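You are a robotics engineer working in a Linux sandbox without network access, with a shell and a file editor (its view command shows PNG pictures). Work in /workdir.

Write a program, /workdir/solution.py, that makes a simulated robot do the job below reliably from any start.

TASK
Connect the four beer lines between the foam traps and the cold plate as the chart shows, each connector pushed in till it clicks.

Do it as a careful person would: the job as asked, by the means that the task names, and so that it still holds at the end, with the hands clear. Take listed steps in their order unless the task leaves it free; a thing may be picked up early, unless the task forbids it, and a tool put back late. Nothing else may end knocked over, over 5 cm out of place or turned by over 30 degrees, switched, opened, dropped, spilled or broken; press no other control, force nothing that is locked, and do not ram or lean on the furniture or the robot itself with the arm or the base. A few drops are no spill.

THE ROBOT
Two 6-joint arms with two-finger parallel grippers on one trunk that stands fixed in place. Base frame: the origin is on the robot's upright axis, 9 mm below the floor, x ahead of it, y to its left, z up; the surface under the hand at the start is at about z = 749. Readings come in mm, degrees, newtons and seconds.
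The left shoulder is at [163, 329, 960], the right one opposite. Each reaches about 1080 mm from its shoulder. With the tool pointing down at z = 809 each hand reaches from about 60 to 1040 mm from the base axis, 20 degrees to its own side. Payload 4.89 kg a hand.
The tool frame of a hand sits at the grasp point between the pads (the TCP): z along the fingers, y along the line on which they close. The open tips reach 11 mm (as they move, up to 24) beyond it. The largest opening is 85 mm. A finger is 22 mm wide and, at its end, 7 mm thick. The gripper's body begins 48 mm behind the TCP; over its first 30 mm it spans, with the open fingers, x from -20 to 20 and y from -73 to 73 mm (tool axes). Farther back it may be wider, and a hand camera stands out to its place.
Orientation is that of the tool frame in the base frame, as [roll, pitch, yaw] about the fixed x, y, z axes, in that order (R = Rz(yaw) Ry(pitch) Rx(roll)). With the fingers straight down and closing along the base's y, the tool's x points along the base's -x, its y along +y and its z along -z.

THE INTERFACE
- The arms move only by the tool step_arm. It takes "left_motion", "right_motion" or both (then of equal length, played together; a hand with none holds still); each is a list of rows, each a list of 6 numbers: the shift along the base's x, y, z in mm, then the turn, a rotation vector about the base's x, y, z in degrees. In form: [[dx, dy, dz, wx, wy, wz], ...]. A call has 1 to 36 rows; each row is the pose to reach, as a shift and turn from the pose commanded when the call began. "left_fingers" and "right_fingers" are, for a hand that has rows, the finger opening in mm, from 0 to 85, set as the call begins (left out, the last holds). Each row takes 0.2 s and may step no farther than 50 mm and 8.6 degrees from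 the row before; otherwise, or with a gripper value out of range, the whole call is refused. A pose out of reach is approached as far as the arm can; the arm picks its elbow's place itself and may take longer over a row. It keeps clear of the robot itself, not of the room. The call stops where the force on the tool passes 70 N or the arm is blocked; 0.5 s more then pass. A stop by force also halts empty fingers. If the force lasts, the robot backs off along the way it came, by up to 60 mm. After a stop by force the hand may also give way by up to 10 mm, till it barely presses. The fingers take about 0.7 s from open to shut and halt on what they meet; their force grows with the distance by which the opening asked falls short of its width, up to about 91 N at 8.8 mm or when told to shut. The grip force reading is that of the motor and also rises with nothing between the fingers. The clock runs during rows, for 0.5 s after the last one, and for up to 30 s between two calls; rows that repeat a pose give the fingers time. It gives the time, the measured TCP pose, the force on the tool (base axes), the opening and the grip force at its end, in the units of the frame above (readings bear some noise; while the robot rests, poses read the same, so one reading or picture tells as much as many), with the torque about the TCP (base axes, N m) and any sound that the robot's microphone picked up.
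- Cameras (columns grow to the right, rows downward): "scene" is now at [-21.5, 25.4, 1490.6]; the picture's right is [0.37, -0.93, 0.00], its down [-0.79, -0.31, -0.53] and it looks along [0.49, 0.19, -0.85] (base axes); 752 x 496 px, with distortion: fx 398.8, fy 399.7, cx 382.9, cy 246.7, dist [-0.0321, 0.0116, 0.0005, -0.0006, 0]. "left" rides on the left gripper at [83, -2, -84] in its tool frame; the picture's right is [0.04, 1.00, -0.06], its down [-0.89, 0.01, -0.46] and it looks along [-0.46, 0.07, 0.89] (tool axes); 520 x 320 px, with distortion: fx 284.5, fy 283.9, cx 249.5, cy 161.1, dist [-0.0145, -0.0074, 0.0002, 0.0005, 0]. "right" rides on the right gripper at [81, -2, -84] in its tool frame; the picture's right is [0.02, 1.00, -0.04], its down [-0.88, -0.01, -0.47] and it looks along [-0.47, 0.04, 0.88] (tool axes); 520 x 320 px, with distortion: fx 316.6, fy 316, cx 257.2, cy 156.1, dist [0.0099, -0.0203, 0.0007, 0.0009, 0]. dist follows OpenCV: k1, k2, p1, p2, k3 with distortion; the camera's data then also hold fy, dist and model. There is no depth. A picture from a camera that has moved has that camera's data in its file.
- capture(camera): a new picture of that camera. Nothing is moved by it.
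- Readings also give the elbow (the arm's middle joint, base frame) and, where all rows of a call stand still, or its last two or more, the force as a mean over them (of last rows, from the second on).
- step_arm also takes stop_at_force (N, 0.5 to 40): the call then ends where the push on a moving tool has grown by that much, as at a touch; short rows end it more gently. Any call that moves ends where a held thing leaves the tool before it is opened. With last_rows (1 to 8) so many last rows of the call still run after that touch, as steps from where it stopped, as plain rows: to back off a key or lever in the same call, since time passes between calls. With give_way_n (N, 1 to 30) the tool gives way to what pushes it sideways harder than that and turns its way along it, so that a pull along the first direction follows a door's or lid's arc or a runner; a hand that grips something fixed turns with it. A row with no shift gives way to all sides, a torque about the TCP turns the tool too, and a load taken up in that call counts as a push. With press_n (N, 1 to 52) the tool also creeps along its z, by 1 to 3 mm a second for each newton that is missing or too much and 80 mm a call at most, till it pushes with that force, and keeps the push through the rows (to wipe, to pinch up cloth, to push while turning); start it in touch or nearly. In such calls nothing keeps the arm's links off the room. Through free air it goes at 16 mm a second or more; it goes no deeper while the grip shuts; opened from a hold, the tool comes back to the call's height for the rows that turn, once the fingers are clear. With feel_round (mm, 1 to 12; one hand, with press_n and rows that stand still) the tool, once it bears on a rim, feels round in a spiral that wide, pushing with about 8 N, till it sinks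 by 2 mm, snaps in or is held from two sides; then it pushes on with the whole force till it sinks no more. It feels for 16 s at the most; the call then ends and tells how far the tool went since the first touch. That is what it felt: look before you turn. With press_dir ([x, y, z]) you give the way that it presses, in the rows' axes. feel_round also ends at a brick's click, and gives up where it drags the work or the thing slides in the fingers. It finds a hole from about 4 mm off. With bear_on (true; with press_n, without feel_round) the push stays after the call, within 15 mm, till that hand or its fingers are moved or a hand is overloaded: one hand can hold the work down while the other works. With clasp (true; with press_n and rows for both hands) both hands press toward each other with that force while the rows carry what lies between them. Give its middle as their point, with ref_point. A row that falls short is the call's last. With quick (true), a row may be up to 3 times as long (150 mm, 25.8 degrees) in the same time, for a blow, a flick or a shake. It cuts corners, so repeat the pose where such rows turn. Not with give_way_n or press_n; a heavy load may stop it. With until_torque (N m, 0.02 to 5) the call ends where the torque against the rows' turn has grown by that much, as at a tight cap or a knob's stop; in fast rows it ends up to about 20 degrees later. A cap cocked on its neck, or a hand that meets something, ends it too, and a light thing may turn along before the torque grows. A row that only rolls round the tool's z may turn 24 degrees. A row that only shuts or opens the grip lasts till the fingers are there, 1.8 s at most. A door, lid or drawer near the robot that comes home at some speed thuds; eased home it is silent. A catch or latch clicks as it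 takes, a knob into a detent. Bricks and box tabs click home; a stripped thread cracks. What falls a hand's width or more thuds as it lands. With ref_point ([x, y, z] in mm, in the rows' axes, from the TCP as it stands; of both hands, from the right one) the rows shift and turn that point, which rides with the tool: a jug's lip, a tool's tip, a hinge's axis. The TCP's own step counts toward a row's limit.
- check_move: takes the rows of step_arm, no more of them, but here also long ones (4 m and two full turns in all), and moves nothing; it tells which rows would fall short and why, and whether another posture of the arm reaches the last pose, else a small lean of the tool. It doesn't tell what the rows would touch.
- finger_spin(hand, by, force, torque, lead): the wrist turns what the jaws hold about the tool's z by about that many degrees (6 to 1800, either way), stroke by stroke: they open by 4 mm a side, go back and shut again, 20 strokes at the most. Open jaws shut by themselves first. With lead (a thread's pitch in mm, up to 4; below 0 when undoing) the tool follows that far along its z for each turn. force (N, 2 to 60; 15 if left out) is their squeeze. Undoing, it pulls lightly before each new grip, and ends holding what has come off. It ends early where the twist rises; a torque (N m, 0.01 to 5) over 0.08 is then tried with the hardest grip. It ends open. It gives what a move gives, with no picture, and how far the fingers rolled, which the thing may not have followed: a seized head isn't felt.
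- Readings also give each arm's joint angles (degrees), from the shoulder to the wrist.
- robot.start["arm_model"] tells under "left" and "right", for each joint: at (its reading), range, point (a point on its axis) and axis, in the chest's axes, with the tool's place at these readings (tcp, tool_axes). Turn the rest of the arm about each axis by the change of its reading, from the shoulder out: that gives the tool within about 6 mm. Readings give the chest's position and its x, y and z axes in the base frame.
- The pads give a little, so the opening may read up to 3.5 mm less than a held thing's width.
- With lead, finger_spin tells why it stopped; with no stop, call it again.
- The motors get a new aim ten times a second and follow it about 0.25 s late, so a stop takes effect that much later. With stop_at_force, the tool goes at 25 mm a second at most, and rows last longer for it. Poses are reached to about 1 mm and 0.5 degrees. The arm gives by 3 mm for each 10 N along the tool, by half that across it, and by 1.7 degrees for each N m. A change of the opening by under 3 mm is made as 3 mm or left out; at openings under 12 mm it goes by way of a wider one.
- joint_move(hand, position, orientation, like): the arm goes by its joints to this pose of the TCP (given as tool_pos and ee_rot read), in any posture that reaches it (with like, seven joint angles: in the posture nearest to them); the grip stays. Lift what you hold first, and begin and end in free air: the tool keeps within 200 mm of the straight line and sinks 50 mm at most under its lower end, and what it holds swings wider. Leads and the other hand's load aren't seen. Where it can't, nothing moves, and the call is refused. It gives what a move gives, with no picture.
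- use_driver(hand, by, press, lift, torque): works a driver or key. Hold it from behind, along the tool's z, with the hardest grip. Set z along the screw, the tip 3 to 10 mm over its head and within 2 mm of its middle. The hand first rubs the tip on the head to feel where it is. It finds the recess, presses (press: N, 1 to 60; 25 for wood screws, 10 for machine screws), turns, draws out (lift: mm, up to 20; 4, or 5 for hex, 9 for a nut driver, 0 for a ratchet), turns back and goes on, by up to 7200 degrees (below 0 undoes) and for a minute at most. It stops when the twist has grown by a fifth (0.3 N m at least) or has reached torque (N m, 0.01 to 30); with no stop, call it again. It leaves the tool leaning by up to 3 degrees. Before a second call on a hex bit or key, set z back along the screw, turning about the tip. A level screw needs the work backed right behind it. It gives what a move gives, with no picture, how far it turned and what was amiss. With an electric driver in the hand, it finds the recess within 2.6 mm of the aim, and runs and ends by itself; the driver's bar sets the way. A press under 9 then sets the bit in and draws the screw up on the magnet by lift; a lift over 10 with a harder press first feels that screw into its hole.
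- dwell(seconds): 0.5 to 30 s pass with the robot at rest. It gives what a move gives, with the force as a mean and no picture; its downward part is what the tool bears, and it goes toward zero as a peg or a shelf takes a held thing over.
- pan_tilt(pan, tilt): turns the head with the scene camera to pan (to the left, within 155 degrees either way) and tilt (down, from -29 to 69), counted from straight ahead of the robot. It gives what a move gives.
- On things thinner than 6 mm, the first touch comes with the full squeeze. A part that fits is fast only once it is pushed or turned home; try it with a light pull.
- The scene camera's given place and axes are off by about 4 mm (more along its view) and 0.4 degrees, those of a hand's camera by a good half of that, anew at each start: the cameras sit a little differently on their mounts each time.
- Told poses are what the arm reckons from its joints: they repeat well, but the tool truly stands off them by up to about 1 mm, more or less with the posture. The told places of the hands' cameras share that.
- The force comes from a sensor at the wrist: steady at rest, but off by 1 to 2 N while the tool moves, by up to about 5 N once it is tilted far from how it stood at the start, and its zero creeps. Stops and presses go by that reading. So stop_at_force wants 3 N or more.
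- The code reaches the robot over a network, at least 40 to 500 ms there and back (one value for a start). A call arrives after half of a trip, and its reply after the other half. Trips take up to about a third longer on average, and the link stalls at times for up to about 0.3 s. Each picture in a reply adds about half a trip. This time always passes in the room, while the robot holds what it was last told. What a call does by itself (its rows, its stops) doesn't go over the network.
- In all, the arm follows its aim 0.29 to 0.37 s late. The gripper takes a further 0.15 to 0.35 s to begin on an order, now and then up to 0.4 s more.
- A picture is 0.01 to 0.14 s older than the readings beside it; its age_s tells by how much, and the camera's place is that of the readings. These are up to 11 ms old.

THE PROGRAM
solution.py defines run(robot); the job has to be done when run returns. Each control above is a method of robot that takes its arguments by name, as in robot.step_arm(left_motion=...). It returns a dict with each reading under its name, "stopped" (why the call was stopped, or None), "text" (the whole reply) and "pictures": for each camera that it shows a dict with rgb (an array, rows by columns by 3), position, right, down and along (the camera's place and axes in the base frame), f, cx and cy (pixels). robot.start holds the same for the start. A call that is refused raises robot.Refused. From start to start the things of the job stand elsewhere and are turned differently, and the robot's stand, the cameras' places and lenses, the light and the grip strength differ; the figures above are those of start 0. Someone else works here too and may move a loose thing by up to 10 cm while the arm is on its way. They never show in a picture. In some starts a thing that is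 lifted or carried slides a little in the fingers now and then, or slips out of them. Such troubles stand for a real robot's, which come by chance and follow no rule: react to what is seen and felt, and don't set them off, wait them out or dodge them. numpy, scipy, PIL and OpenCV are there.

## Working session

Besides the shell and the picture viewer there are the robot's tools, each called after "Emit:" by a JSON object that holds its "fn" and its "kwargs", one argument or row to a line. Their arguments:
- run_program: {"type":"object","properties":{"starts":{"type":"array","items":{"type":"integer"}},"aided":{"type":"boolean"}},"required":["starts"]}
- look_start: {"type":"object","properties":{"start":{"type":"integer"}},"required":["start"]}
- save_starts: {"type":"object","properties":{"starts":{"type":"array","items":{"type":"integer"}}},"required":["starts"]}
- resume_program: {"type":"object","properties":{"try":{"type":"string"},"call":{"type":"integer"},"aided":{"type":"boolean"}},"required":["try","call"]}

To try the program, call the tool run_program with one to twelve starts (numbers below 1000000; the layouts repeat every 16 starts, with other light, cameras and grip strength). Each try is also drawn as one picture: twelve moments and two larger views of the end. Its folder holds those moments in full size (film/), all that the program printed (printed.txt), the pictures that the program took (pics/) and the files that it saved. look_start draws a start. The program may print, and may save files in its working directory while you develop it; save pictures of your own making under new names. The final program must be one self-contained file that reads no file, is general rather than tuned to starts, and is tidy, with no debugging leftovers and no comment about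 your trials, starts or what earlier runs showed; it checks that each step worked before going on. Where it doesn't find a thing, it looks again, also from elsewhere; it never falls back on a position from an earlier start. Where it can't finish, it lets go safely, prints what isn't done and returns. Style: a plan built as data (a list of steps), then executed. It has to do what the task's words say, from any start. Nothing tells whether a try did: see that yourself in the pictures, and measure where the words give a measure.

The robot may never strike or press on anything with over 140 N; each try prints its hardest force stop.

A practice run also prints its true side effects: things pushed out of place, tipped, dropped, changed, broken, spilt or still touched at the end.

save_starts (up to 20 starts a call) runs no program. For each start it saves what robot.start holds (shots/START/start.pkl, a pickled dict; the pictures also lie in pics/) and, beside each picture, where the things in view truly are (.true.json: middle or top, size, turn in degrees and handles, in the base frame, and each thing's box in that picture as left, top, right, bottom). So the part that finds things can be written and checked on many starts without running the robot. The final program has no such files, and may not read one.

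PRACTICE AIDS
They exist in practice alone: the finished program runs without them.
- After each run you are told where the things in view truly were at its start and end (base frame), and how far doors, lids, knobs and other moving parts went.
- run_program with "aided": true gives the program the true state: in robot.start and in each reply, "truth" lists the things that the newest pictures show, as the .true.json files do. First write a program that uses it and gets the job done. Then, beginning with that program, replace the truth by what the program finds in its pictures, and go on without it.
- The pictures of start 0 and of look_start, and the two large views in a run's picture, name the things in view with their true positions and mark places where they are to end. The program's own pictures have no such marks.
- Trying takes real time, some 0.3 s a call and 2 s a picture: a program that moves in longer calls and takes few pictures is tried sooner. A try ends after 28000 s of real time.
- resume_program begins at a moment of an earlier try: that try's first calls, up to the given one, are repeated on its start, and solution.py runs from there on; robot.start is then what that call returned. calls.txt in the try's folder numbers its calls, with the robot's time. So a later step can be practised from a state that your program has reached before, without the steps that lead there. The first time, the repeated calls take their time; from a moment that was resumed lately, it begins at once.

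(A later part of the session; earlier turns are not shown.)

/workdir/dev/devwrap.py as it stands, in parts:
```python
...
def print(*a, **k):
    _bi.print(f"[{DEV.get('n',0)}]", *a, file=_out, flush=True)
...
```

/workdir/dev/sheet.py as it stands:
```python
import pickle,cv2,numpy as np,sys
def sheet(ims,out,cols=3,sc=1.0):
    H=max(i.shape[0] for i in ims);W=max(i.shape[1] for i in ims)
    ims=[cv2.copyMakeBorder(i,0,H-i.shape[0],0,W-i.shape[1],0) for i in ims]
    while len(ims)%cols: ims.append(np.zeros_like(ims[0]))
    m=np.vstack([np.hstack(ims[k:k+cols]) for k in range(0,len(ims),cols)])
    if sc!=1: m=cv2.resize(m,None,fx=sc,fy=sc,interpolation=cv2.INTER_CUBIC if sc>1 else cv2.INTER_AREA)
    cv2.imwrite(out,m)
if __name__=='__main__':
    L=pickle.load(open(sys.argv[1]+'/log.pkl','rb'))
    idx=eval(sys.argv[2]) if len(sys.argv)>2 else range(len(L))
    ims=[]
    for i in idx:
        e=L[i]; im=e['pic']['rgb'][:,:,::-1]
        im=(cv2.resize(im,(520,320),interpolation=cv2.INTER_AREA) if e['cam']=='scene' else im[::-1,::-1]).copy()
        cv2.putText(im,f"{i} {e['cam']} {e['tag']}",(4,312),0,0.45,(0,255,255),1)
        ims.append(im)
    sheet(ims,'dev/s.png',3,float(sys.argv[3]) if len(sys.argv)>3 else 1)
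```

```bash
cd /workdir; for d in $(ls -d runs/* | tail -3); do echo $d; sed -E 's/np.float64\(([-0-9]+\.[0-9]{2})[0-9]*\)/\1/g; s/Row\(middle=array//; s/, score=0.0\)//' $d/out.txt; done; python3 dev/sheet.py $(ls -d runs/* | tail -3|head -1) "range(-9,0)"
```

```text
runs/009_start13
[10] left 8 ([907.4, 119. , 768.6]), heading=-31.10, pitch=50.41 [ 1.1 -0.1  0.1 -0.   0.1 -0. ] 0.02
[13] left 12 ([907.4, 119. , 769.8]), heading=-31.07, pitch=50.14 [ 1.1  0.5  0.7 -0.   0.1 -0. ] 0.06
[16] left 16 ([907.3, 118.8, 769.8]), heading=-31.15, pitch=50.23 [ 0.9  0.5  0.1 -0.   0.1  0.1] 0.05
[19] left 20 ([907.3, 118.7, 769.9]), heading=-31.11, pitch=50.06 [ 0.8  0.7  1.1 -0.1  0.1  0.1] 0.06
[22] left 24 ([907.4, 118.8, 769.9]), heading=-31.15, pitch=50.02 [ 1.   0.6  1.3 -0.1  0.1  0.1] 0.08
[25] left 28 ([907.5, 118.8, 769.9]), heading=-31.11, pitch=50.06 [ 0.3  0.5  1.1 -0.1  0.2  0.1] 0.08
[32] right 8 ([ 773.5, -104.4,  769.8]), heading=-31.08, pitch=49.51 [ 0.2  0.   0.   0.1  0.  -0. ] 0.06
[35] right 12 ([ 773.7, -104.5,  769.6]), heading=-31.12, pitch=49.56 [0.1 0.1 0.1 0.1 0.  0. ] 0.06
[38] right 16 ([ 773.7, -104.5,  770.2]), heading=-31.11, pitch=49.44 [-0.1  0.5  0.3  0.1  0.   0. ] 0.09
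[41] right 20 ([ 773.6, -104.7,  770.7]), heading=-31.10, pitch=49.64 [-0.4  0.6 -1.3  0.   0.1  0. ] 0.12
[44] right 24 ([ 773.6, -104.7,  770.7]), heading=-31.14, pitch=49.93 [-0.2  0.7 -3.1  0.   0.1  0.1] 0.1
[47] right 28 ([ 773.7, -104.7,  770.7]), heading=-31.12, pitch=49.91 [-0.2  0.3 -3.  -0.   0.1  0.1] 0.11
[50] right 32 ([ 773.7, -104.7,  770.6]), heading=-31.03, pitch=49.93 [-1.   0.7 -3.2  0.1  0.2  0. ] 0.09
runs/009_start8
[10] left 8 ([443.4, 316.6, 767.5]), heading=1.14, pitch=49.57 [-0.8 -0.1 -0.  -0.  -0.1  0. ] 0.03
[13] left 12 ([443.6, 316.3, 769.4]), heading=0.97, pitch=49.41 [-0.7  0.9 -0.4 -0.1 -0.1  0.2] 0.05
[13] skip left 0 11 -25
[13] skip left 0 32 0
[16] left 16 ([443.4, 316.2, 769.6]), heading=1.02, pitch=49.39 [-1.1  0.8 -0.4 -0.1 -0.   0.1] 0.06
[19] left 20 ([443.3, 315.5, 771.3]), heading=1.07, pitch=49.01 [-0.9  1.5  0.2 -0.1 -0.1  0.1] 0.06
[26] right 8 ([447.9,  56.1, 768.8]), heading=1.04, pitch=49.38 [ 0.  0. -0. -0.  0.  0.] 0.03
[29] right 11 ([448. ,  55.7, 769.9]), heading=0.98, pitch=49.16 [-0.2  0.2  0.4 -0.1 -0.   0. ] 0.05
[32] right 15 ([448. ,  55.8, 769.8]), heading=1.00, pitch=49.18 [-0.2  0.1  0.3 -0.1 -0.   0. ] 0.04
[35] right 19 ([448. ,  55.7, 770. ]), heading=1.00, pitch=49.14 [-0.4  0.2  0.5 -0.1  0.   0. ] 0.05
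[38] right 23 ([448. ,  55.7, 770. ]), heading=0.95, pitch=49.05 [-0.3  0.2  1.1 -0.1  0.   0.1] 0.04
[41] right 27 ([448. ,  55.8, 770.1]), heading=0.95, pitch=49.04 [-0.2 -0.1  1.2 -0.2  0.   0.1] 0.04
[44] right 31 ([448. ,  55.8, 770. ]), heading=1.01, pitch=49.07 [-0.9 -0.6  1.1 -0.2  0.1  0.1] 0.05
runs/009_start9
[7] left 8 ([907.7, 181.7, 787. ]), heading=-8.49, pitch=47.43 [ 0.7  0.1  0.1 -0.   0.  -0. ] 0.04
[10] left 12 ([907.8, 181.4, 787.6]), heading=-8.45, pitch=47.36 [ 0.4  0.1  0.  -0.1  0.  -0.1] 0.07
[13] left 16 ([907.8, 181.6, 786.1]), heading=-8.33, pitch=47.49 [ 0.4 -1.   0.6 -0.2  0.1 -0.2] 0.07
[13] skip left 0 11 -25
[16] left 20 ([907.8, 181.6, 786.1]), heading=-8.34, pitch=47.46 [ 0.5 -1.1  0.9 -0.2  0.  -0.2] 0.05
[19] left 24 ([907.9, 181.6, 785.8]), heading=-8.36, pitch=47.52 [ 0.6 -1.2  0.7 -0.2  0.  -0.2] 0.06
[22] left 28 ([907.9, 181.6, 785.8]), heading=-8.36, pitch=47.52 [ 0.6 -1.1  0.7 -0.2  0.  -0.2] 0.06
[35] right 8 ([867.3, -73.8, 785.4]), heading=-8.37, pitch=47.43 [ 1.7  0.1 -0.1 -0.   0.1  0. ] 0.03
[38] right 11 ([867.1, -74.3, 786. ]), heading=-8.43, pitch=47.48 [ 1.1  0.1 -0.8 -0.1  0.2  0. ] 0.11
[41] right 15 ([867.3, -74.3, 786. ]), heading=-8.68, pitch=47.47 [ 1.1  0.3 -0.8 -0.1  0.2  0.2] 0.1
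[44] right 19 ([869.3, -74.8, 785.9]), heading=-8.70, pitch=47.81 [ 0.8  1.9 -1.5 -0.1  0.2  0.2] 0.07
[47] right 23 ([869.5, -74.8, 785.9]), heading=-8.65, pitch=47.84 [-0.2  1.8 -1.4 -0.1  0.4  0.2] 0.08
```

View /workdir/dev/s.png

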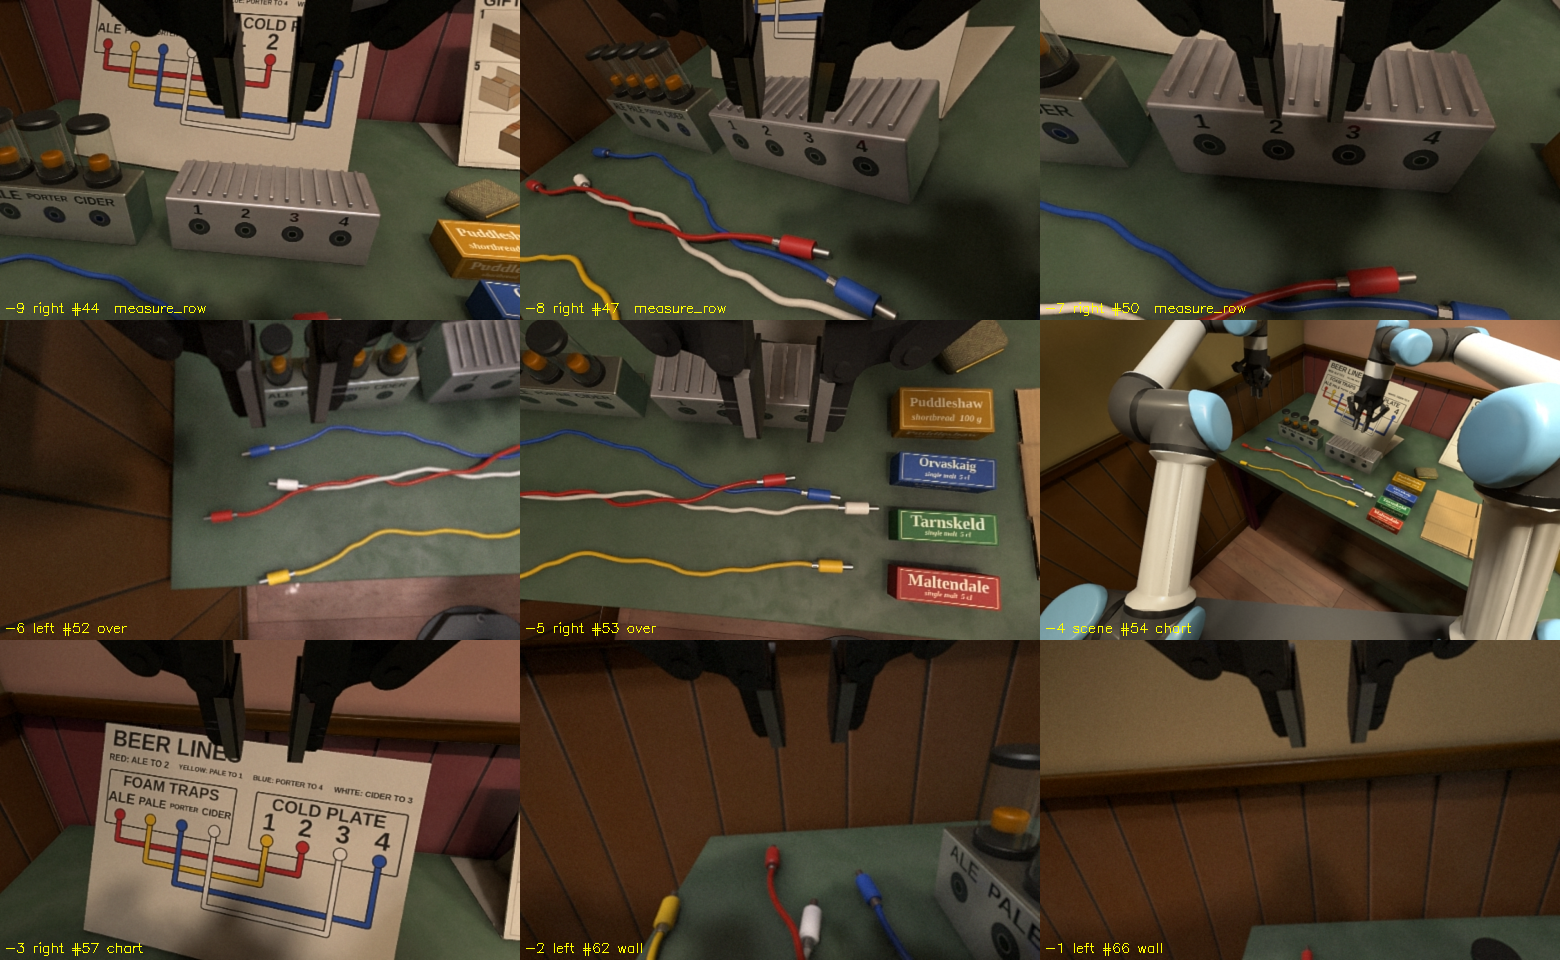

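```bash
cd /workdir && ls && cat build.sh && cat src/10_head.py src/20_sockets.py
```

```text
build.sh
dev
pics
runs
shots
solution.py
src
start0
#!/bin/sh
cd /workdir; cat src/*.py > solution.py; [ "$1" = final ] || cat dev/devwrap.py >> solution.py; python3 -m py_compile solution.py; rm -rf __pycache__; wc -l solution.py
"""Connect the four beer lines between the foam traps and the cold plate as the chart shows.

The left hand serves the foam traps and the right hand the cold plate. The robot finds the two
rows of sockets, calibrates each hand camera on them and reads the chart. Then, line by line, it
takes one connector in each hand, carries the line over and pushes each connector in until it
clicks. Lengths are in mm, angles in degrees and forces in newtons, all in the base frame.
"""
import itertools
from dataclasses import dataclass, field

import cv2
import numpy as np
from scipy import ndimage
from scipy.optimize import least_squares
from scipy.spatial import cKDTree
from scipy.spatial.transform import Rotation

HANDS = ("left", "right")
COLOURS = ("red", "yellow", "blue", "white")
UP = np.array([0.0, 0.0, 1.0])

# Rough sizes of the things; places, heights and the sockets' spacing are measured at each start.
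TABLE_GUESS = 742.0
SOCKET_HEIGHT, SOCKET_PITCH, SOCKET_RADIUS = 40.0, 50.0, 11.5
BLOCK_HALF_WIDTH, BLOCK_DEPTH, BLOCK_HEIGHT = 111.0, 95.0, 78.0
TRAP_SETBACK, TRAP_HALF_WIDTH, TRAP_HEIGHT = 8.0, 95.0, 150.0
PIN_LENGTH, BARREL_LENGTH, BARREL_RADIUS, FERRULE_LENGTH = 13.7, 29.4, 7.8, 7.8
TUBE_RADIUS = 3.5


class Trouble(Exception):
    """A step did not work; the message says what was seen or felt."""


# ------------------------------------------------------------------------------------ geometry

def unit(v):
    v = np.asarray(v, float)
    return v / np.linalg.norm(v, axis=-1, keepdims=True)


def ahead(heading):
    """The level unit vector with this heading."""
    return np.array([np.cos(np.radians(heading)), np.sin(np.radians(heading)), 0.0])


def heading_of(v):
    return float(np.degrees(np.arctan2(v[1], v[0])))


def wrap(angle):
    return (angle + 180.0) % 360.0 - 180.0


def turn(vector):
    """The matrix of a rotation vector in degrees."""
    return Rotation.from_rotvec(vector, degrees=True).as_matrix()


def turn_between(first, second):
    """The rotation vector, in degrees about the base axes, that takes one frame to another."""
    return Rotation.from_matrix(second @ first.T).as_rotvec(degrees=True)


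def tool_axes(heading, lean, roll=0.0):
    """Fingers down, tips leaning toward the heading, camera behind; roll moves the wrist right."""
    tilt = Rotation.from_euler("ZXY", [heading, roll, -lean], degrees=True).as_matrix()
    return tilt @ np.diag([-1.0, 1.0, -1.0])


class View:
    """A picture with its camera. A correction is a shift and a turn in the camera's own axes."""

    def __init__(self, picture, correction=np.zeros(6)):
        self.picture = picture
        self.rgb = np.asarray(picture["rgb"], np.float32)
        u, _, vt = np.linalg.svd(np.array([picture[k] for k in ("right", "down", "along")]).T)
        self.told = np.array(picture["position"], float), u @ vt
        self.focal = np.array([picture["f"], picture.get("fy", picture["f"])])
        self.centre = np.array([picture["cx"], picture["cy"]])
        self.dist = np.array(picture.get("dist", np.zeros(5)), float)
        self.correct(correction)

    def correct(self, correction):
        position, axes = self.told
        self.position = position + axes @ correction[:3]
        self.axes = axes @ turn(correction[3:])

    def project(self, points):
        """Pixels of points; those behind the camera or far outside its field get -1000."""
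        q = (np.asarray(points, float) - self.position) @ self.axes
        depth = np.maximum(q[..., 2], 1e-3)
        x, y = np.clip(q[..., 0] / depth, -9, 9), np.clip(q[..., 1] / depth, -9, 9)
        k1, k2, p1, p2, k3 = self.dist
        r = x * x + y * y
        gain = 1 + r * (k1 + r * (k2 + r * k3))
        bent = np.stack([x * gain + 2 * p1 * x * y + p2 * (r + 2 * x * x),
                         y * gain + 2 * p2 * x * y + p1 * (r + 2 * y * y)], -1)
        return np.where((r < 3)[..., None], bent * self.focal + self.centre, -1000.0)

    def rays(self, pixels):
        pixels = np.asarray(pixels, float)
        matrix = np.array([[self.focal[0], 0, self.centre[0]], [0, self.focal[1], self.centre[1]],
                           [0, 0, 1]])
        flat = cv2.undistortPoints(pixels.reshape(-1, 1, 2), matrix, self.dist).reshape(-1, 2)
        rays = unit(np.c_[flat, np.ones(len(flat))] @ self.axes.T)
        return rays.reshape(pixels.shape[:-1] + (3,))

    def on_plane(self, pixels, point, normal=UP):
        rays = self.rays(pixels)
        return self.position + rays * ((point - self.position) @ normal / (rays @ normal))[..., None]

    def sees(self, points, border=1.0):
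        pixels = self.project(points)
        size = np.array(self.rgb.shape[1::-1]) - 1
        return np.all((pixels >= border) & (pixels <= size - border), axis=-1)

    def sample(self, image, points):
        """Values of a one-channel image of this view at the pixels of the points."""
        pixels = self.project(points)
        return ndimage.map_coordinates(image, [pixels[..., 1], pixels[..., 0]], order=1,
                                       mode="nearest")

    def log_grey(self, blur):
        return np.log(cv2.GaussianBlur(self.rgb.mean(2), (0, 0), blur) + 6.0)


# ------------------------------------------------------------------------------------- sockets

@dataclass
class Row:
    """Four sockets on an upright face, numbered from the left; heading is the way in."""
    middle: np.ndarray
    heading: float
    pitch: float = SOCKET_PITCH
    score: float = 0.0

    @property
    def inward(self):
        return ahead(self.heading)

    @property
    def left(self):
        return ahead(self.heading + 90)

    @property
    def sockets(self):
        return self.middle + np.outer([1.5, 0.5, -0.5, -1.5], self.left) * self.pitch

    def point(self, inward, left, up):
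        return self.middle + inward * self.inward + left * self.left + up * UP

    def local(self, points):
        return (points - self.middle) @ np.array([self.inward, self.left, UP]).T


def face_circle(row, radius, angles):
    """Offsets on the face of a row; angle 0 is up."""
    a = np.radians(np.asarray(angles, float))[..., None]
    return np.asarray(radius)[..., None] * (np.sin(a) * row.left + np.cos(a) * UP)


def dark_spots(view, height):
    """Dark blobs of a socket's size, placed on the level plane at this height."""
    found = []
    for sigma in 1.3 * 1.35 ** np.arange(9):
        response = view.log_grey(1.7 * sigma) - view.log_grey(0.8 * sigma)
        peaks = (response == ndimage.maximum_filter(response, 5)) & (response > 0.04)
        pixels = np.argwhere(peaks)[:, ::-1].astype(float)
        if len(pixels):
            points = view.on_plane(pixels, height * UP)
            depth = (points - view.position) @ view.axes[:, 2]
            size = sigma * depth / view.focal[0]
            keep = (size > 4.5) & (size < 8.5) & (np.hypot(points[:, 0], points[:, 1]) < 1400)
            found += zip(response[peaks][keep], points[keep])
    spots = np.empty((0, 3))
    for _, point in sorted(found, key=lambda f: -f[0])[:900]:
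        if not np.any(np.linalg.norm(spots - point, axis=1) < 9):
            spots = np.vstack([spots, point])
    return spots


def find_rows(view, height):
    """Rows of four dark discs on a plain lighter face, the best first."""
    spots = dark_spots(view, height)
    if len(spots) < 4:
        return []
    tree, grey, rows = cKDTree(spots), view.log_grey(0.5), []
    for i, j in tree.query_pairs(3.5 * SOCKET_PITCH):
        first, last = sorted([spots[i], spots[j]], key=lambda p: -p[1])
        pitch, heading = np.linalg.norm(first - last) / 3, heading_of(first - last) - 90
        if pitch < 0.82 * SOCKET_PITCH or abs(heading) > 60:
            continue
        misses, which = tree.query(first + np.outer(np.arange(4) / 3, last - first))
        if misses.max() > 8:
            continue
        row = Row(spots[which].mean(0), heading, pitch)
        centres = row.sockets[:, None]
        inside = view.sample(grey, centres + face_circle(row, 7.0, np.arange(0, 360, 30)))
        outside = view.sample(grey, centres + face_circle(row, 18.0, np.arange(60, 301, 20)))
        below = view.sample(grey, np.array([row.point(0, a, -23) for a in range(-80, 81, 5)]))
        contrast = np.quantile(outside, 0.15, axis=1) - np.quantile(inside, 0.7, axis=1)
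        row.score = np.sort(contrast)[:2].mean() - 3 * np.abs(np.diff(below)).mean()
        rows.append(row)
    return sorted((row for row in rows if row.score > 0.25), key=lambda row: -row.score)


def find_row_pair(view, height):
    """The foam traps' row and the cold plate's row, which stand side by side, or None."""
    best, best_score = None, 0.0
    for traps, plate in itertools.permutations(find_rows(view, height), 2):
        inward, left, _ = plate.local(traps.middle)
        beside = 215 < left < 380 and abs(inward) < 70 and abs(traps.heading - plate.heading) < 25
        if beside and traps.score + plate.score > best_score:
            best, best_score = (traps, plate), traps.score + plate.score
    return best


def socket_pixel(view, row, guess):
    """The pixel of a socket's centre, from a circle fitted to its rim, or None if it is hidden."""
    grey = view.log_grey(0.7)
    angles = np.arange(0, 360, 7.5)
    spokes = np.c_[np.sin(np.radians(angles)), np.cos(np.radians(angles)), np.ones(len(angles))]
    centre, radius = np.array(guess, float), SOCKET_RADIUS * row.pitch / SOCKET_PITCH
    for reach in (5.0, 3.0, 2.0):
        radii = radius + np.arange(-reach, reach, 0.1)
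        points = centre + face_circle(row, radii[None], angles[:, None])
        if not view.sees(points).all():
            return None
        slope = ndimage.gaussian_filter1d(view.sample(grey, points), 5, axis=1, order=1)
        rim = radii[slope.argmax(1)]
        fit = least_squares(lambda c: spokes @ c - rim, [0, 0, radius], loss="cauchy", f_scale=0.3)
        centre, radius = centre + fit.x[0] * row.left + fit.x[1] * UP, fit.x[2]
    round_enough = np.mean(np.abs(fit.fun) < 0.7) > 0.7
    return view.project(centre) if round_enough and 8.5 < radius < 14 else None


def fit_row(sightings, row):
    """The row and the camera's correction that best explain (view, socket, pixel) sightings."""
    views = {id(view): view for view, _, _ in sightings}.values()
    spread = np.array([2.0, 2.0, 3.0, 0.25, 0.25, 0.25])

    def misfit(x):
        for view in views:
            view.correct(x[5:])
        sockets = Row(x[:3], x[3], x[4]).sockets
        errors = [(view.project(sockets[k]) - pixel) / 0.4 for view, k, pixel in sightings]
        return np.concatenate(errors + [x[5:] / spread])

    start = np.r_[row.middle, row.heading, row.pitch, np.zeros(6)]
    fit = least_squares(misfit, least_squares(misfit, start).x, loss="soft_l1", f_scale=2.0)
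    error = 0.4 * np.median(np.abs(fit.fun[:-6]))
    return Row(fit.x[:3], fit.x[3], fit.x[4]), fit.x[5:], error
```

```bash
cd /workdir && cat src/50_arms.py src/70_job.py dev/devwrap.py dev/lib.py dev/sheet.py; ls runs dev; nproc
```

```text
# ---------------------------------------------------------------------------------------- arms

@dataclass
class Pose:
    position: np.ndarray
    axes: np.ndarray

    def shifted(self, shift):
        return Pose(self.position + shift, self.axes)

    def to_base(self, points):
        return np.asarray(points, float) @ self.axes.T + self.position

    def to_tool(self, points):
        return (np.asarray(points, float) - self.position) @ self.axes

    def toward(self, other, share):
        return Pose(self.position + share * (other.position - self.position),
                    turn(share * turn_between(self.axes, other.axes)) @ self.axes)

    def row_to(self, other):
        return np.r_[other.position - self.position, turn_between(self.axes, other.axes)].tolist()


def pose_with(axes, tool_point, place):
    """The pose with these axes that brings a point of the tool frame to a place."""
    return Pose(place - axes @ np.asarray(tool_point, float), axes)


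class Linkage:
    """Where an arm's wrist stands for a pose of its tool, from the robot's arm model."""

    def __init__(self, model, chest):
        points = np.array(model["point"]) + chest
        tcp, tool_z = np.array(model["tcp"]) + chest, np.array(model["tool_axes"][2])
        self.base = points[0]
        self.hand_length = (tcp - points[5]) @ tool_z
        centre = tcp - self.hand_length * tool_z
        self.wrist_length = np.linalg.norm(centre - points[5])
        across = np.array(model["axis"][1])
        across *= np.sign(across @ np.cross(UP, centre - self.base))
        self.wrist_offset = (centre - self.base) @ across
        self.forearm_offset = (points[4] - self.base) @ across
        self.length = sum(np.linalg.norm(np.cross(points[b] - points[a], across))
                          for a, b in ((1, 3), (3, 4)))

    def wrist(self, pose):
        """The wrist's centre and the end of the forearm."""
        centre = pose.position - self.hand_length * pose.axes[:, 2]
        radius = max(np.hypot(*(centre - self.base)[:2]), abs(self.wrist_offset))
        heading = heading_of(centre - self.base) - np.degrees(np.arcsin(self.wrist_offset / radius))
        across = ahead(heading + 90)
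        forward = unit(np.cross(pose.axes[:, 2], across))
        return centre, (centre - self.wrist_length * forward
                        + (self.forearm_offset - self.wrist_offset) * across)

    def reaches(self, pose):
        """Neither folded against its own base nor stretched straight."""
        centre, forearm = self.wrist(pose)
        return (np.hypot(*(centre - self.base)[:2]) > 292
                and np.linalg.norm(forearm - self.base) < self.length - 6)


class Arms:
    """Moves the hands through poses and keeps the newest readings and sounds."""

    def __init__(self, robot):
        self.robot, self.reading, self.sounds = robot, robot.start, []
        self.aim = {hand: self.pose(hand) for hand in HANDS}
        self.correction = {camera: np.zeros(6) for camera in HANDS + ("scene",)}
        chest = np.array(robot.start["chest position"])
        self.linkage = {hand: Linkage(robot.start["arm_model"][hand], chest) for hand in HANDS}
        self.eye = {hand: self.pose(hand).to_tool(robot.start["pictures"][hand]["position"])
                    for hand in HANDS}

    def pose(self, hand):
        axes = Rotation.from_euler("xyz", self.reading[hand + "_ee_rot"], degrees=True)
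        return Pose(np.array(self.reading[hand + "_tool_pos"], float), axes.as_matrix())

    def force(self, hand):
        return np.array(self.reading[hand + "_ft_force"], float)

    def gap(self, hand):
        return float(self.reading[hand + "_finger_gap"])

    def look(self, camera):
        picture = self.robot.capture(camera=camera)["pictures"][camera]
        return View(picture, self.correction[camera])

    def viewpoint(self, hand, target, axes, distance, angle=17.0):
        """The pose whose camera sees the target this far off, this many degrees from the tool's z."""
        sight = np.array([-np.sin(np.radians(angle)), 0.0, np.cos(np.radians(angle))])
        return pose_with(axes, self.eye[hand] + distance * sight, target)

    def can_follow(self, hand, path):
        rows = [self.aim[hand].row_to(pose) for pose in path]
        try:
            return "short" not in self.robot.check_move(**{hand + "_motion": rows})["text"]
        except self.robot.Refused:
            return False

    def move(self, paths, fingers=None, step=40.0, **options):
        """Take each hand through its poses, in step with the other. Gives why it stopped, or None."""
        rows = {hand: [] for hand in paths}
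        last = {hand: self.aim[hand] for hand in paths}
        for leg in zip(*paths.values()):
            goals = dict(zip(paths, leg))
            spans = np.array([last[hand].row_to(goal) for hand, goal in goals.items()])
            count = int(np.ceil(max(np.linalg.norm(spans[:, :3], axis=1).max() / step,
                                    np.linalg.norm(spans[:, 3:], axis=1).max() / 7.0, 1.0)))
            for hand, goal in goals.items():
                rows[hand] += [last[hand].toward(goal, (i + 1) / count) for i in range(count)]
            last = goals
        options.update({hand + "_fingers": float(gap) for hand, gap in (fingers or {}).items()})
        for first in range(0, len(next(iter(rows.values()))), 24):
            stopped = self.play({hand: rows[hand][first:first + 24] for hand in rows}, options)
            if stopped:
                return stopped
        return None

    def play(self, rows, options):
        motions = {hand + "_motion": [self.aim[hand].row_to(pose) for pose in poses]
                   for hand, poses in rows.items()}
        self.reading = self.robot.step_arm(**motions, **options)
        if self.reading.get("heard"):
            self.sounds.append(str(self.reading["heard"]))
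        stopped = self.reading["stopped"]
        for hand, poses in rows.items():
            self.aim[hand] = self.pose(hand) if stopped else poses[-1]
        return stopped

    def go(self, hand, *path, fingers=None, **options):
        return self.move({hand: path}, None if fingers is None else {hand: fingers}, **options)

    def set_fingers(self, hand, gap):
        self.go(hand, self.aim[hand], fingers=gap)

    def settle(self, hand, goal):
        """In free air, take out what is left between the measured pose and the goal."""
        for _ in range(3):
            error = np.array(self.pose(hand).row_to(goal))
            if np.linalg.norm(error[:3]) < 0.4 and np.linalg.norm(error[3:]) < 0.6:
                break
            aim = self.aim[hand]
            self.go(hand, Pose(aim.position + 0.8 * error[:3], turn(0.6 * error[3:]) @ aim.axes))
        self.aim[hand] = self.pose(hand)


LEAN = 11.0


class Job:
    def __init__(self, robot):
        self.robot, self.arms = robot, Arms(robot)
        self.rows = {}

    @property
    def rig(self):
        traps, plate = (self.rows[hand].middle for hand in HANDS)
        return Row((traps + plate) / 2, heading_of(traps - plate) - 90)

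    def find_rig(self):
        height = TABLE_GUESS + SOCKET_HEIGHT
        pair = find_row_pair(View(self.robot.start["pictures"]["scene"]), height)
        if pair is None:
            self.arms.move({hand: [self.arms.aim[hand].shifted(150 * UP)] for hand in HANDS})
            pair = find_row_pair(self.arms.look("scene"), height)
        self.rows = dict(zip(HANDS, pair))

    def ok(self, hand, pose):
        link = self.arms.linkage[hand]
        return link.reaches(pose) and self.rig.local(link.wrist(pose)[1])[1] < 305

    def overview_pose(self, hand):
        rig, side = self.rig, 1 if hand == "left" else -1
        for left in (200, 160, 120):
            for lean in (-17, -10, -3, 4):
                pose = self.arms.viewpoint(hand, rig.point(-150, side * left, -SOCKET_HEIGHT), tool_axes(rig.heading, lean), 410)
                if self.ok(hand, pose):
                    return pose

    def park(self):
        self.arms.move({hand: [self.overview_pose(hand)] for hand in HANDS}, {hand: 20 for hand in HANDS})

    def measure_row(self, hand):
        row, sightings = self.rows[hand], []
        stands = [(0, 11, 0, 300), (40, 11, 0, 300), (-40, 11, 0, 300), (0, 11, 25, 320), (0, 11, -25, 320), (0,32,0,330), (30,20,20,300),
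                  (0, 11, 0, 215)]
        for yaw, lean, roll, distance in stands:
            for left in (0, -50, 50, -100):
                pose = self.arms.viewpoint(hand, row.point(0, left, 0), tool_axes(row.heading + yaw, lean, roll), distance, 29 if lean<30 else 14)
                if self.ok(hand, pose) and self.arms.can_follow(hand, [pose]):
                    break
            else:
                print('skip', hand, yaw, lean, roll)
                continue
            self.arms.go(hand, pose)
            view = self.arms.look(hand)
            seen = [r for r in find_rows(view, row.middle[2]) if np.linalg.norm(r.middle - row.middle) < 35] if len(sightings) < 7 else [row]
            if seen:
                pixels = [socket_pixel(view, seen[0], socket) for socket in seen[0].sockets]
                sightings += [(view, k, pixel) for k, pixel in enumerate(pixels) if pixel is not None]
            if len(sightings) >= 7:
                row, self.arms.correction[hand], error = fit_row(sightings, row)
                print(hand, len(sightings), row, self.arms.correction[hand].round(2), round(error, 2))
        self.rows[hand] = row
        self.arms.go(hand, self.arms.aim[hand].shifted(80 * UP), self.overview_pose(hand))


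def run(robot):
    job = Job(robot); DEV['job'] = job
    job.find_rig()
    job.park()
    for hand in HANDS:
        job.measure_row(hand)
    for hand in HANDS:
        DEV['tag'] = 'over'; job.arms.look(hand)
    rig = job.rig
    DEV['tag'] = 'chart'
    job.arms.look('scene')
    for lean in (22, 30):
        pose = job.arms.viewpoint('right', rig.point(260, -70, 130), tool_axes(rig.heading, lean), 430, 22)
        if job.ok('right', pose) and job.arms.can_follow('right', [pose]):
            job.arms.go('right', pose); job.arms.look('right')
            break
    job.park()
    DEV['tag'] = 'wall'
    for up,left in ((150,150),(330,150)):
        pose = Pose(rig.point(-110, left, up), tool_axes(rig.heading + 90, 45))
        job.arms.go('right', job.overview_pose('right').shifted(-150*rig.left))
        if job.arms.can_follow('left', [pose]):
            job.arms.go('left', pose); job.arms.look('left')


# ---- development wrapper
import pickle as _pk, sys as _sys, traceback as _tb, builtins as _bi
DEV = {'tag': ''}
np.set_printoptions(precision=1, suppress=True, linewidth=200)
_out = open('out.txt', 'w')
def print(*a, **k):
    _bi.print(f"[{DEV.get('n',0)}]", *a, file=_out, flush=True)
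class _Proxy:
    def __init__(s, r):
        s._r = r; s.start = r.start; s.Refused = r.Refused; s.log = []; s.calls = []; s.last = r.start
    def __getattr__(s, name):
        f = getattr(s._r, name)
        def call(**kw):
            DEV['n'] = DEV.get('n', 0) + 1
            r = f(**kw)
            st = []; fr = _sys._getframe(1)
            while fr and fr.f_code.co_name != 'run':
                st.append(fr.f_code.co_name); fr = fr.f_back
            st = [x for x in st if x not in ('look', 'play', 'move', 'go') and x[0] != '<']
            if name == 'capture':
                job = DEV.get('job'); c = kw['camera']; DEV['truth'] = r.get('truth')
                s.log.append(dict(tag=f"#{DEV['n']} {DEV['tag']} " + '/'.join(st[:2]), kind=DEV['tag'], stack=st, n=DEV['n'], cam=c, pic=r['pictures'][c], truth=r.get('truth'), ctx=DEV.get('ctx'),
                                  corr=job.arms.correction[c].copy() if job else np.zeros(6),
                                  read={k: v for k, v in s.last.items() if k not in ('pictures', 'arm_model', 'truth', 'text')}))
            elif 'left_tool_pos' in r:
                s.last = r
                s.calls.append(dict(n=DEV['n'], name=name, stack=st, kw={k: (v[-1] if 'motion' in k else v) for k, v in kw.items()},
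                                    read={k: v for k, v in r.items() if k not in ('pictures', 'arm_model', 'truth', 'text')}))
            return r
        return call
_init = Job.__init__
def _job_init(self, *a, **k):
    _init(self, *a, **k); DEV['job'] = self
Job.__init__ = _job_init
_run = run
def run(robot):
    p = _Proxy(robot)
    try:
        _run(p)
    except Exception:
        print('CRASH', _tb.format_exc()); _bi.print('CRASH')
    job = DEV.get('job')
    _pk.dump(p.log, open('log.pkl', 'wb'))
    _pk.dump(dict(calls=p.calls, rows={h: (r.middle, r.heading, r.pitch) for h, r in job.rows.items()}, corr=job.arms.correction,
                  table=getattr(job, 'table', None), chart=getattr(job, 'chart', None)), open('info.pkl', 'wb'))
import glob,sys,pickle,json,os
sys.path.insert(0,'/workdir/dev')
exec(compile(''.join(open(f).read() for f in sorted(glob.glob('/workdir/src/*.py'))),'src','exec'))
from sheet import sheet
np.set_printoptions(precision=2,suppress=True,linewidth=170)
def shots(): return sorted(int(p.split('/')[-2]) for p in glob.glob('/workdir/shots/*/start.pkl'))
def shot(i): return pickle.load(open(f'/workdir/shots/{i}/start.pkl','rb'))
def truth(i):
    seen={}
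    for f in glob.glob(f'/workdir/shots/{i}/pics/*.true.json'):
        for t in json.load(open(f))['things']:
            if 'centre' in t: seen[(t['name'],tuple(t['centre']))]=t
    return list(seen.values())
def rect(v,P):
    m=v.project(P).astype('f4'); return cv2.remap(np.clip(v.rgb,0,255).astype('u1')[:,:,::-1],m[...,0],m[...,1],cv2.INTER_CUBIC)
import pickle,cv2,numpy as np,sys
def sheet(ims,out,cols=3,sc=1.0):
    H=max(i.shape[0] for i in ims);W=max(i.shape[1] for i in ims)
    ims=[cv2.copyMakeBorder(i,0,H-i.shape[0],0,W-i.shape[1],0) for i in ims]
    while len(ims)%cols: ims.append(np.zeros_like(ims[0]))
    m=np.vstack([np.hstack(ims[k:k+cols]) for k in range(0,len(ims),cols)])
    if sc!=1: m=cv2.resize(m,None,fx=sc,fy=sc,interpolation=cv2.INTER_CUBIC if sc>1 else cv2.INTER_AREA)
    cv2.imwrite(out,m)
if __name__=='__main__':
    L=pickle.load(open(sys.argv[1]+'/log.pkl','rb'))
    idx=eval(sys.argv[2]) if len(sys.argv)>2 else range(len(L))
    ims=[]
    for i in idx:
        e=L[i]; im=e['pic']['rgb'][:,:,::-1]
        im=(cv2.resize(im,(520,320),interpolation=cv2.INTER_AREA) if e['cam']=='scene' else im[::-1,::-1]).copy()
        cv2.putText(im,f"{i} {e['cam']} {e['tag']}",(4,312),0,0.45,(0,255,255),1)
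        ims.append(im)
    sheet(ims,'dev/s.png',3,float(sys.argv[3]) if len(sys.argv)>3 else 1)
dev:
base0.py
cam0.py
devwrap.py
g.py
lib.py
m0.png
m1.png
m2.png
m3.png
m4.png
mont.py
rows.pkl
s.png
s2.png
sheet.py
t_rows.py
tr.py
wall.py
z.png
z.py
z2.png

runs:
002_start8
003_start0
004_start0
005_start0
006_start0
009_start13
009_start8
009_start9
2
```

View /workdir/start0/pics/000_scene.png

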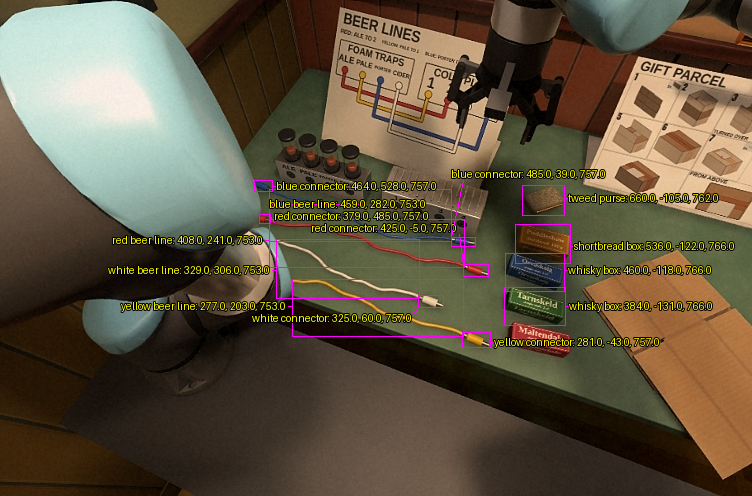

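```bash
cd /workdir && cat dev/wall.py; python3 - <<'E'
import pickle
L=pickle.load(open('runs/009_start8/log.pkl','rb'))
for i,e in enumerate(L): print(i,e['tag'],e['cam'])
E
python3 dev/sheet.py runs/009_start8 "range(len(L)-6,len(L))"
```

```text
from lib import *
rows=pickle.load(open('dev/rows.pkl','rb'))
def rig(i):
    (a,_),(b,_)=rows[i]; return Row((a+b)/2,heading_of(a-b)-90)
A=np.zeros((3,3));B=np.zeros(3)
for i,uv in [(14,(218,184)),(13,(381,36)),(15,(334,6)),(9,(334,102)),(3,(334,41)),(7,(341,9)),(5,(368,32))]:
    v=View(shot(i)['pictures']['scene']); r=rig(i); p=r.local(v.position); d=unit(r.local(v.position+v.rays(np.array(uv,float)))-p)
    M=np.eye(3)-np.outer(d,d);A+=M;B+=M@p
P=np.linalg.solve(A,B);print('corner',P)
for i,uv in [(13,(0,275)),(3,(100,178)),(14,(0,440))]:
    v=View(shot(i)['pictures']['scene']); r=rig(i); print(r.local(v.on_plane(np.array(uv,float),r.middle+P[2]*UP)))
for i in rows:
    if i>31: break
    r=rig(i); s=shot(i)
    print(i,'base',r.local(np.array([60,420,0]))[:2].round(),'L',r.local(np.array(s['left_tool_pos'])).round(),'R',r.local(np.array(s['right_tool_pos'])).round(),[ (r.local(np.array(t['centre'])).round(),t.get('size'),t.get('tilt'),round(t['yaw']+90-r.heading)) for t in truth(i) if t['name']=='line chart'],[t['size'] for t in truth(i) if 'conn' in t['name']][:1])
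0 #4  measure_row left
1 #7  measure_row left
2 #10  measure_row left
3 #13  measure_row left
4 #16  measure_row left
5 #19  measure_row left
6 #23  measure_row right
7 #26  measure_row right
8 #29  measure_row right
9 #32  measure_row right
10 #35  measure_row right
11 #38  measure_row right
12 #41  measure_row right
13 #44  measure_row right
14 #46 over  left
15 #47 over  right
16 #48 chart  scene
17 #51 chart  right
18 #56 wall  left
19 #60 wall  left
```

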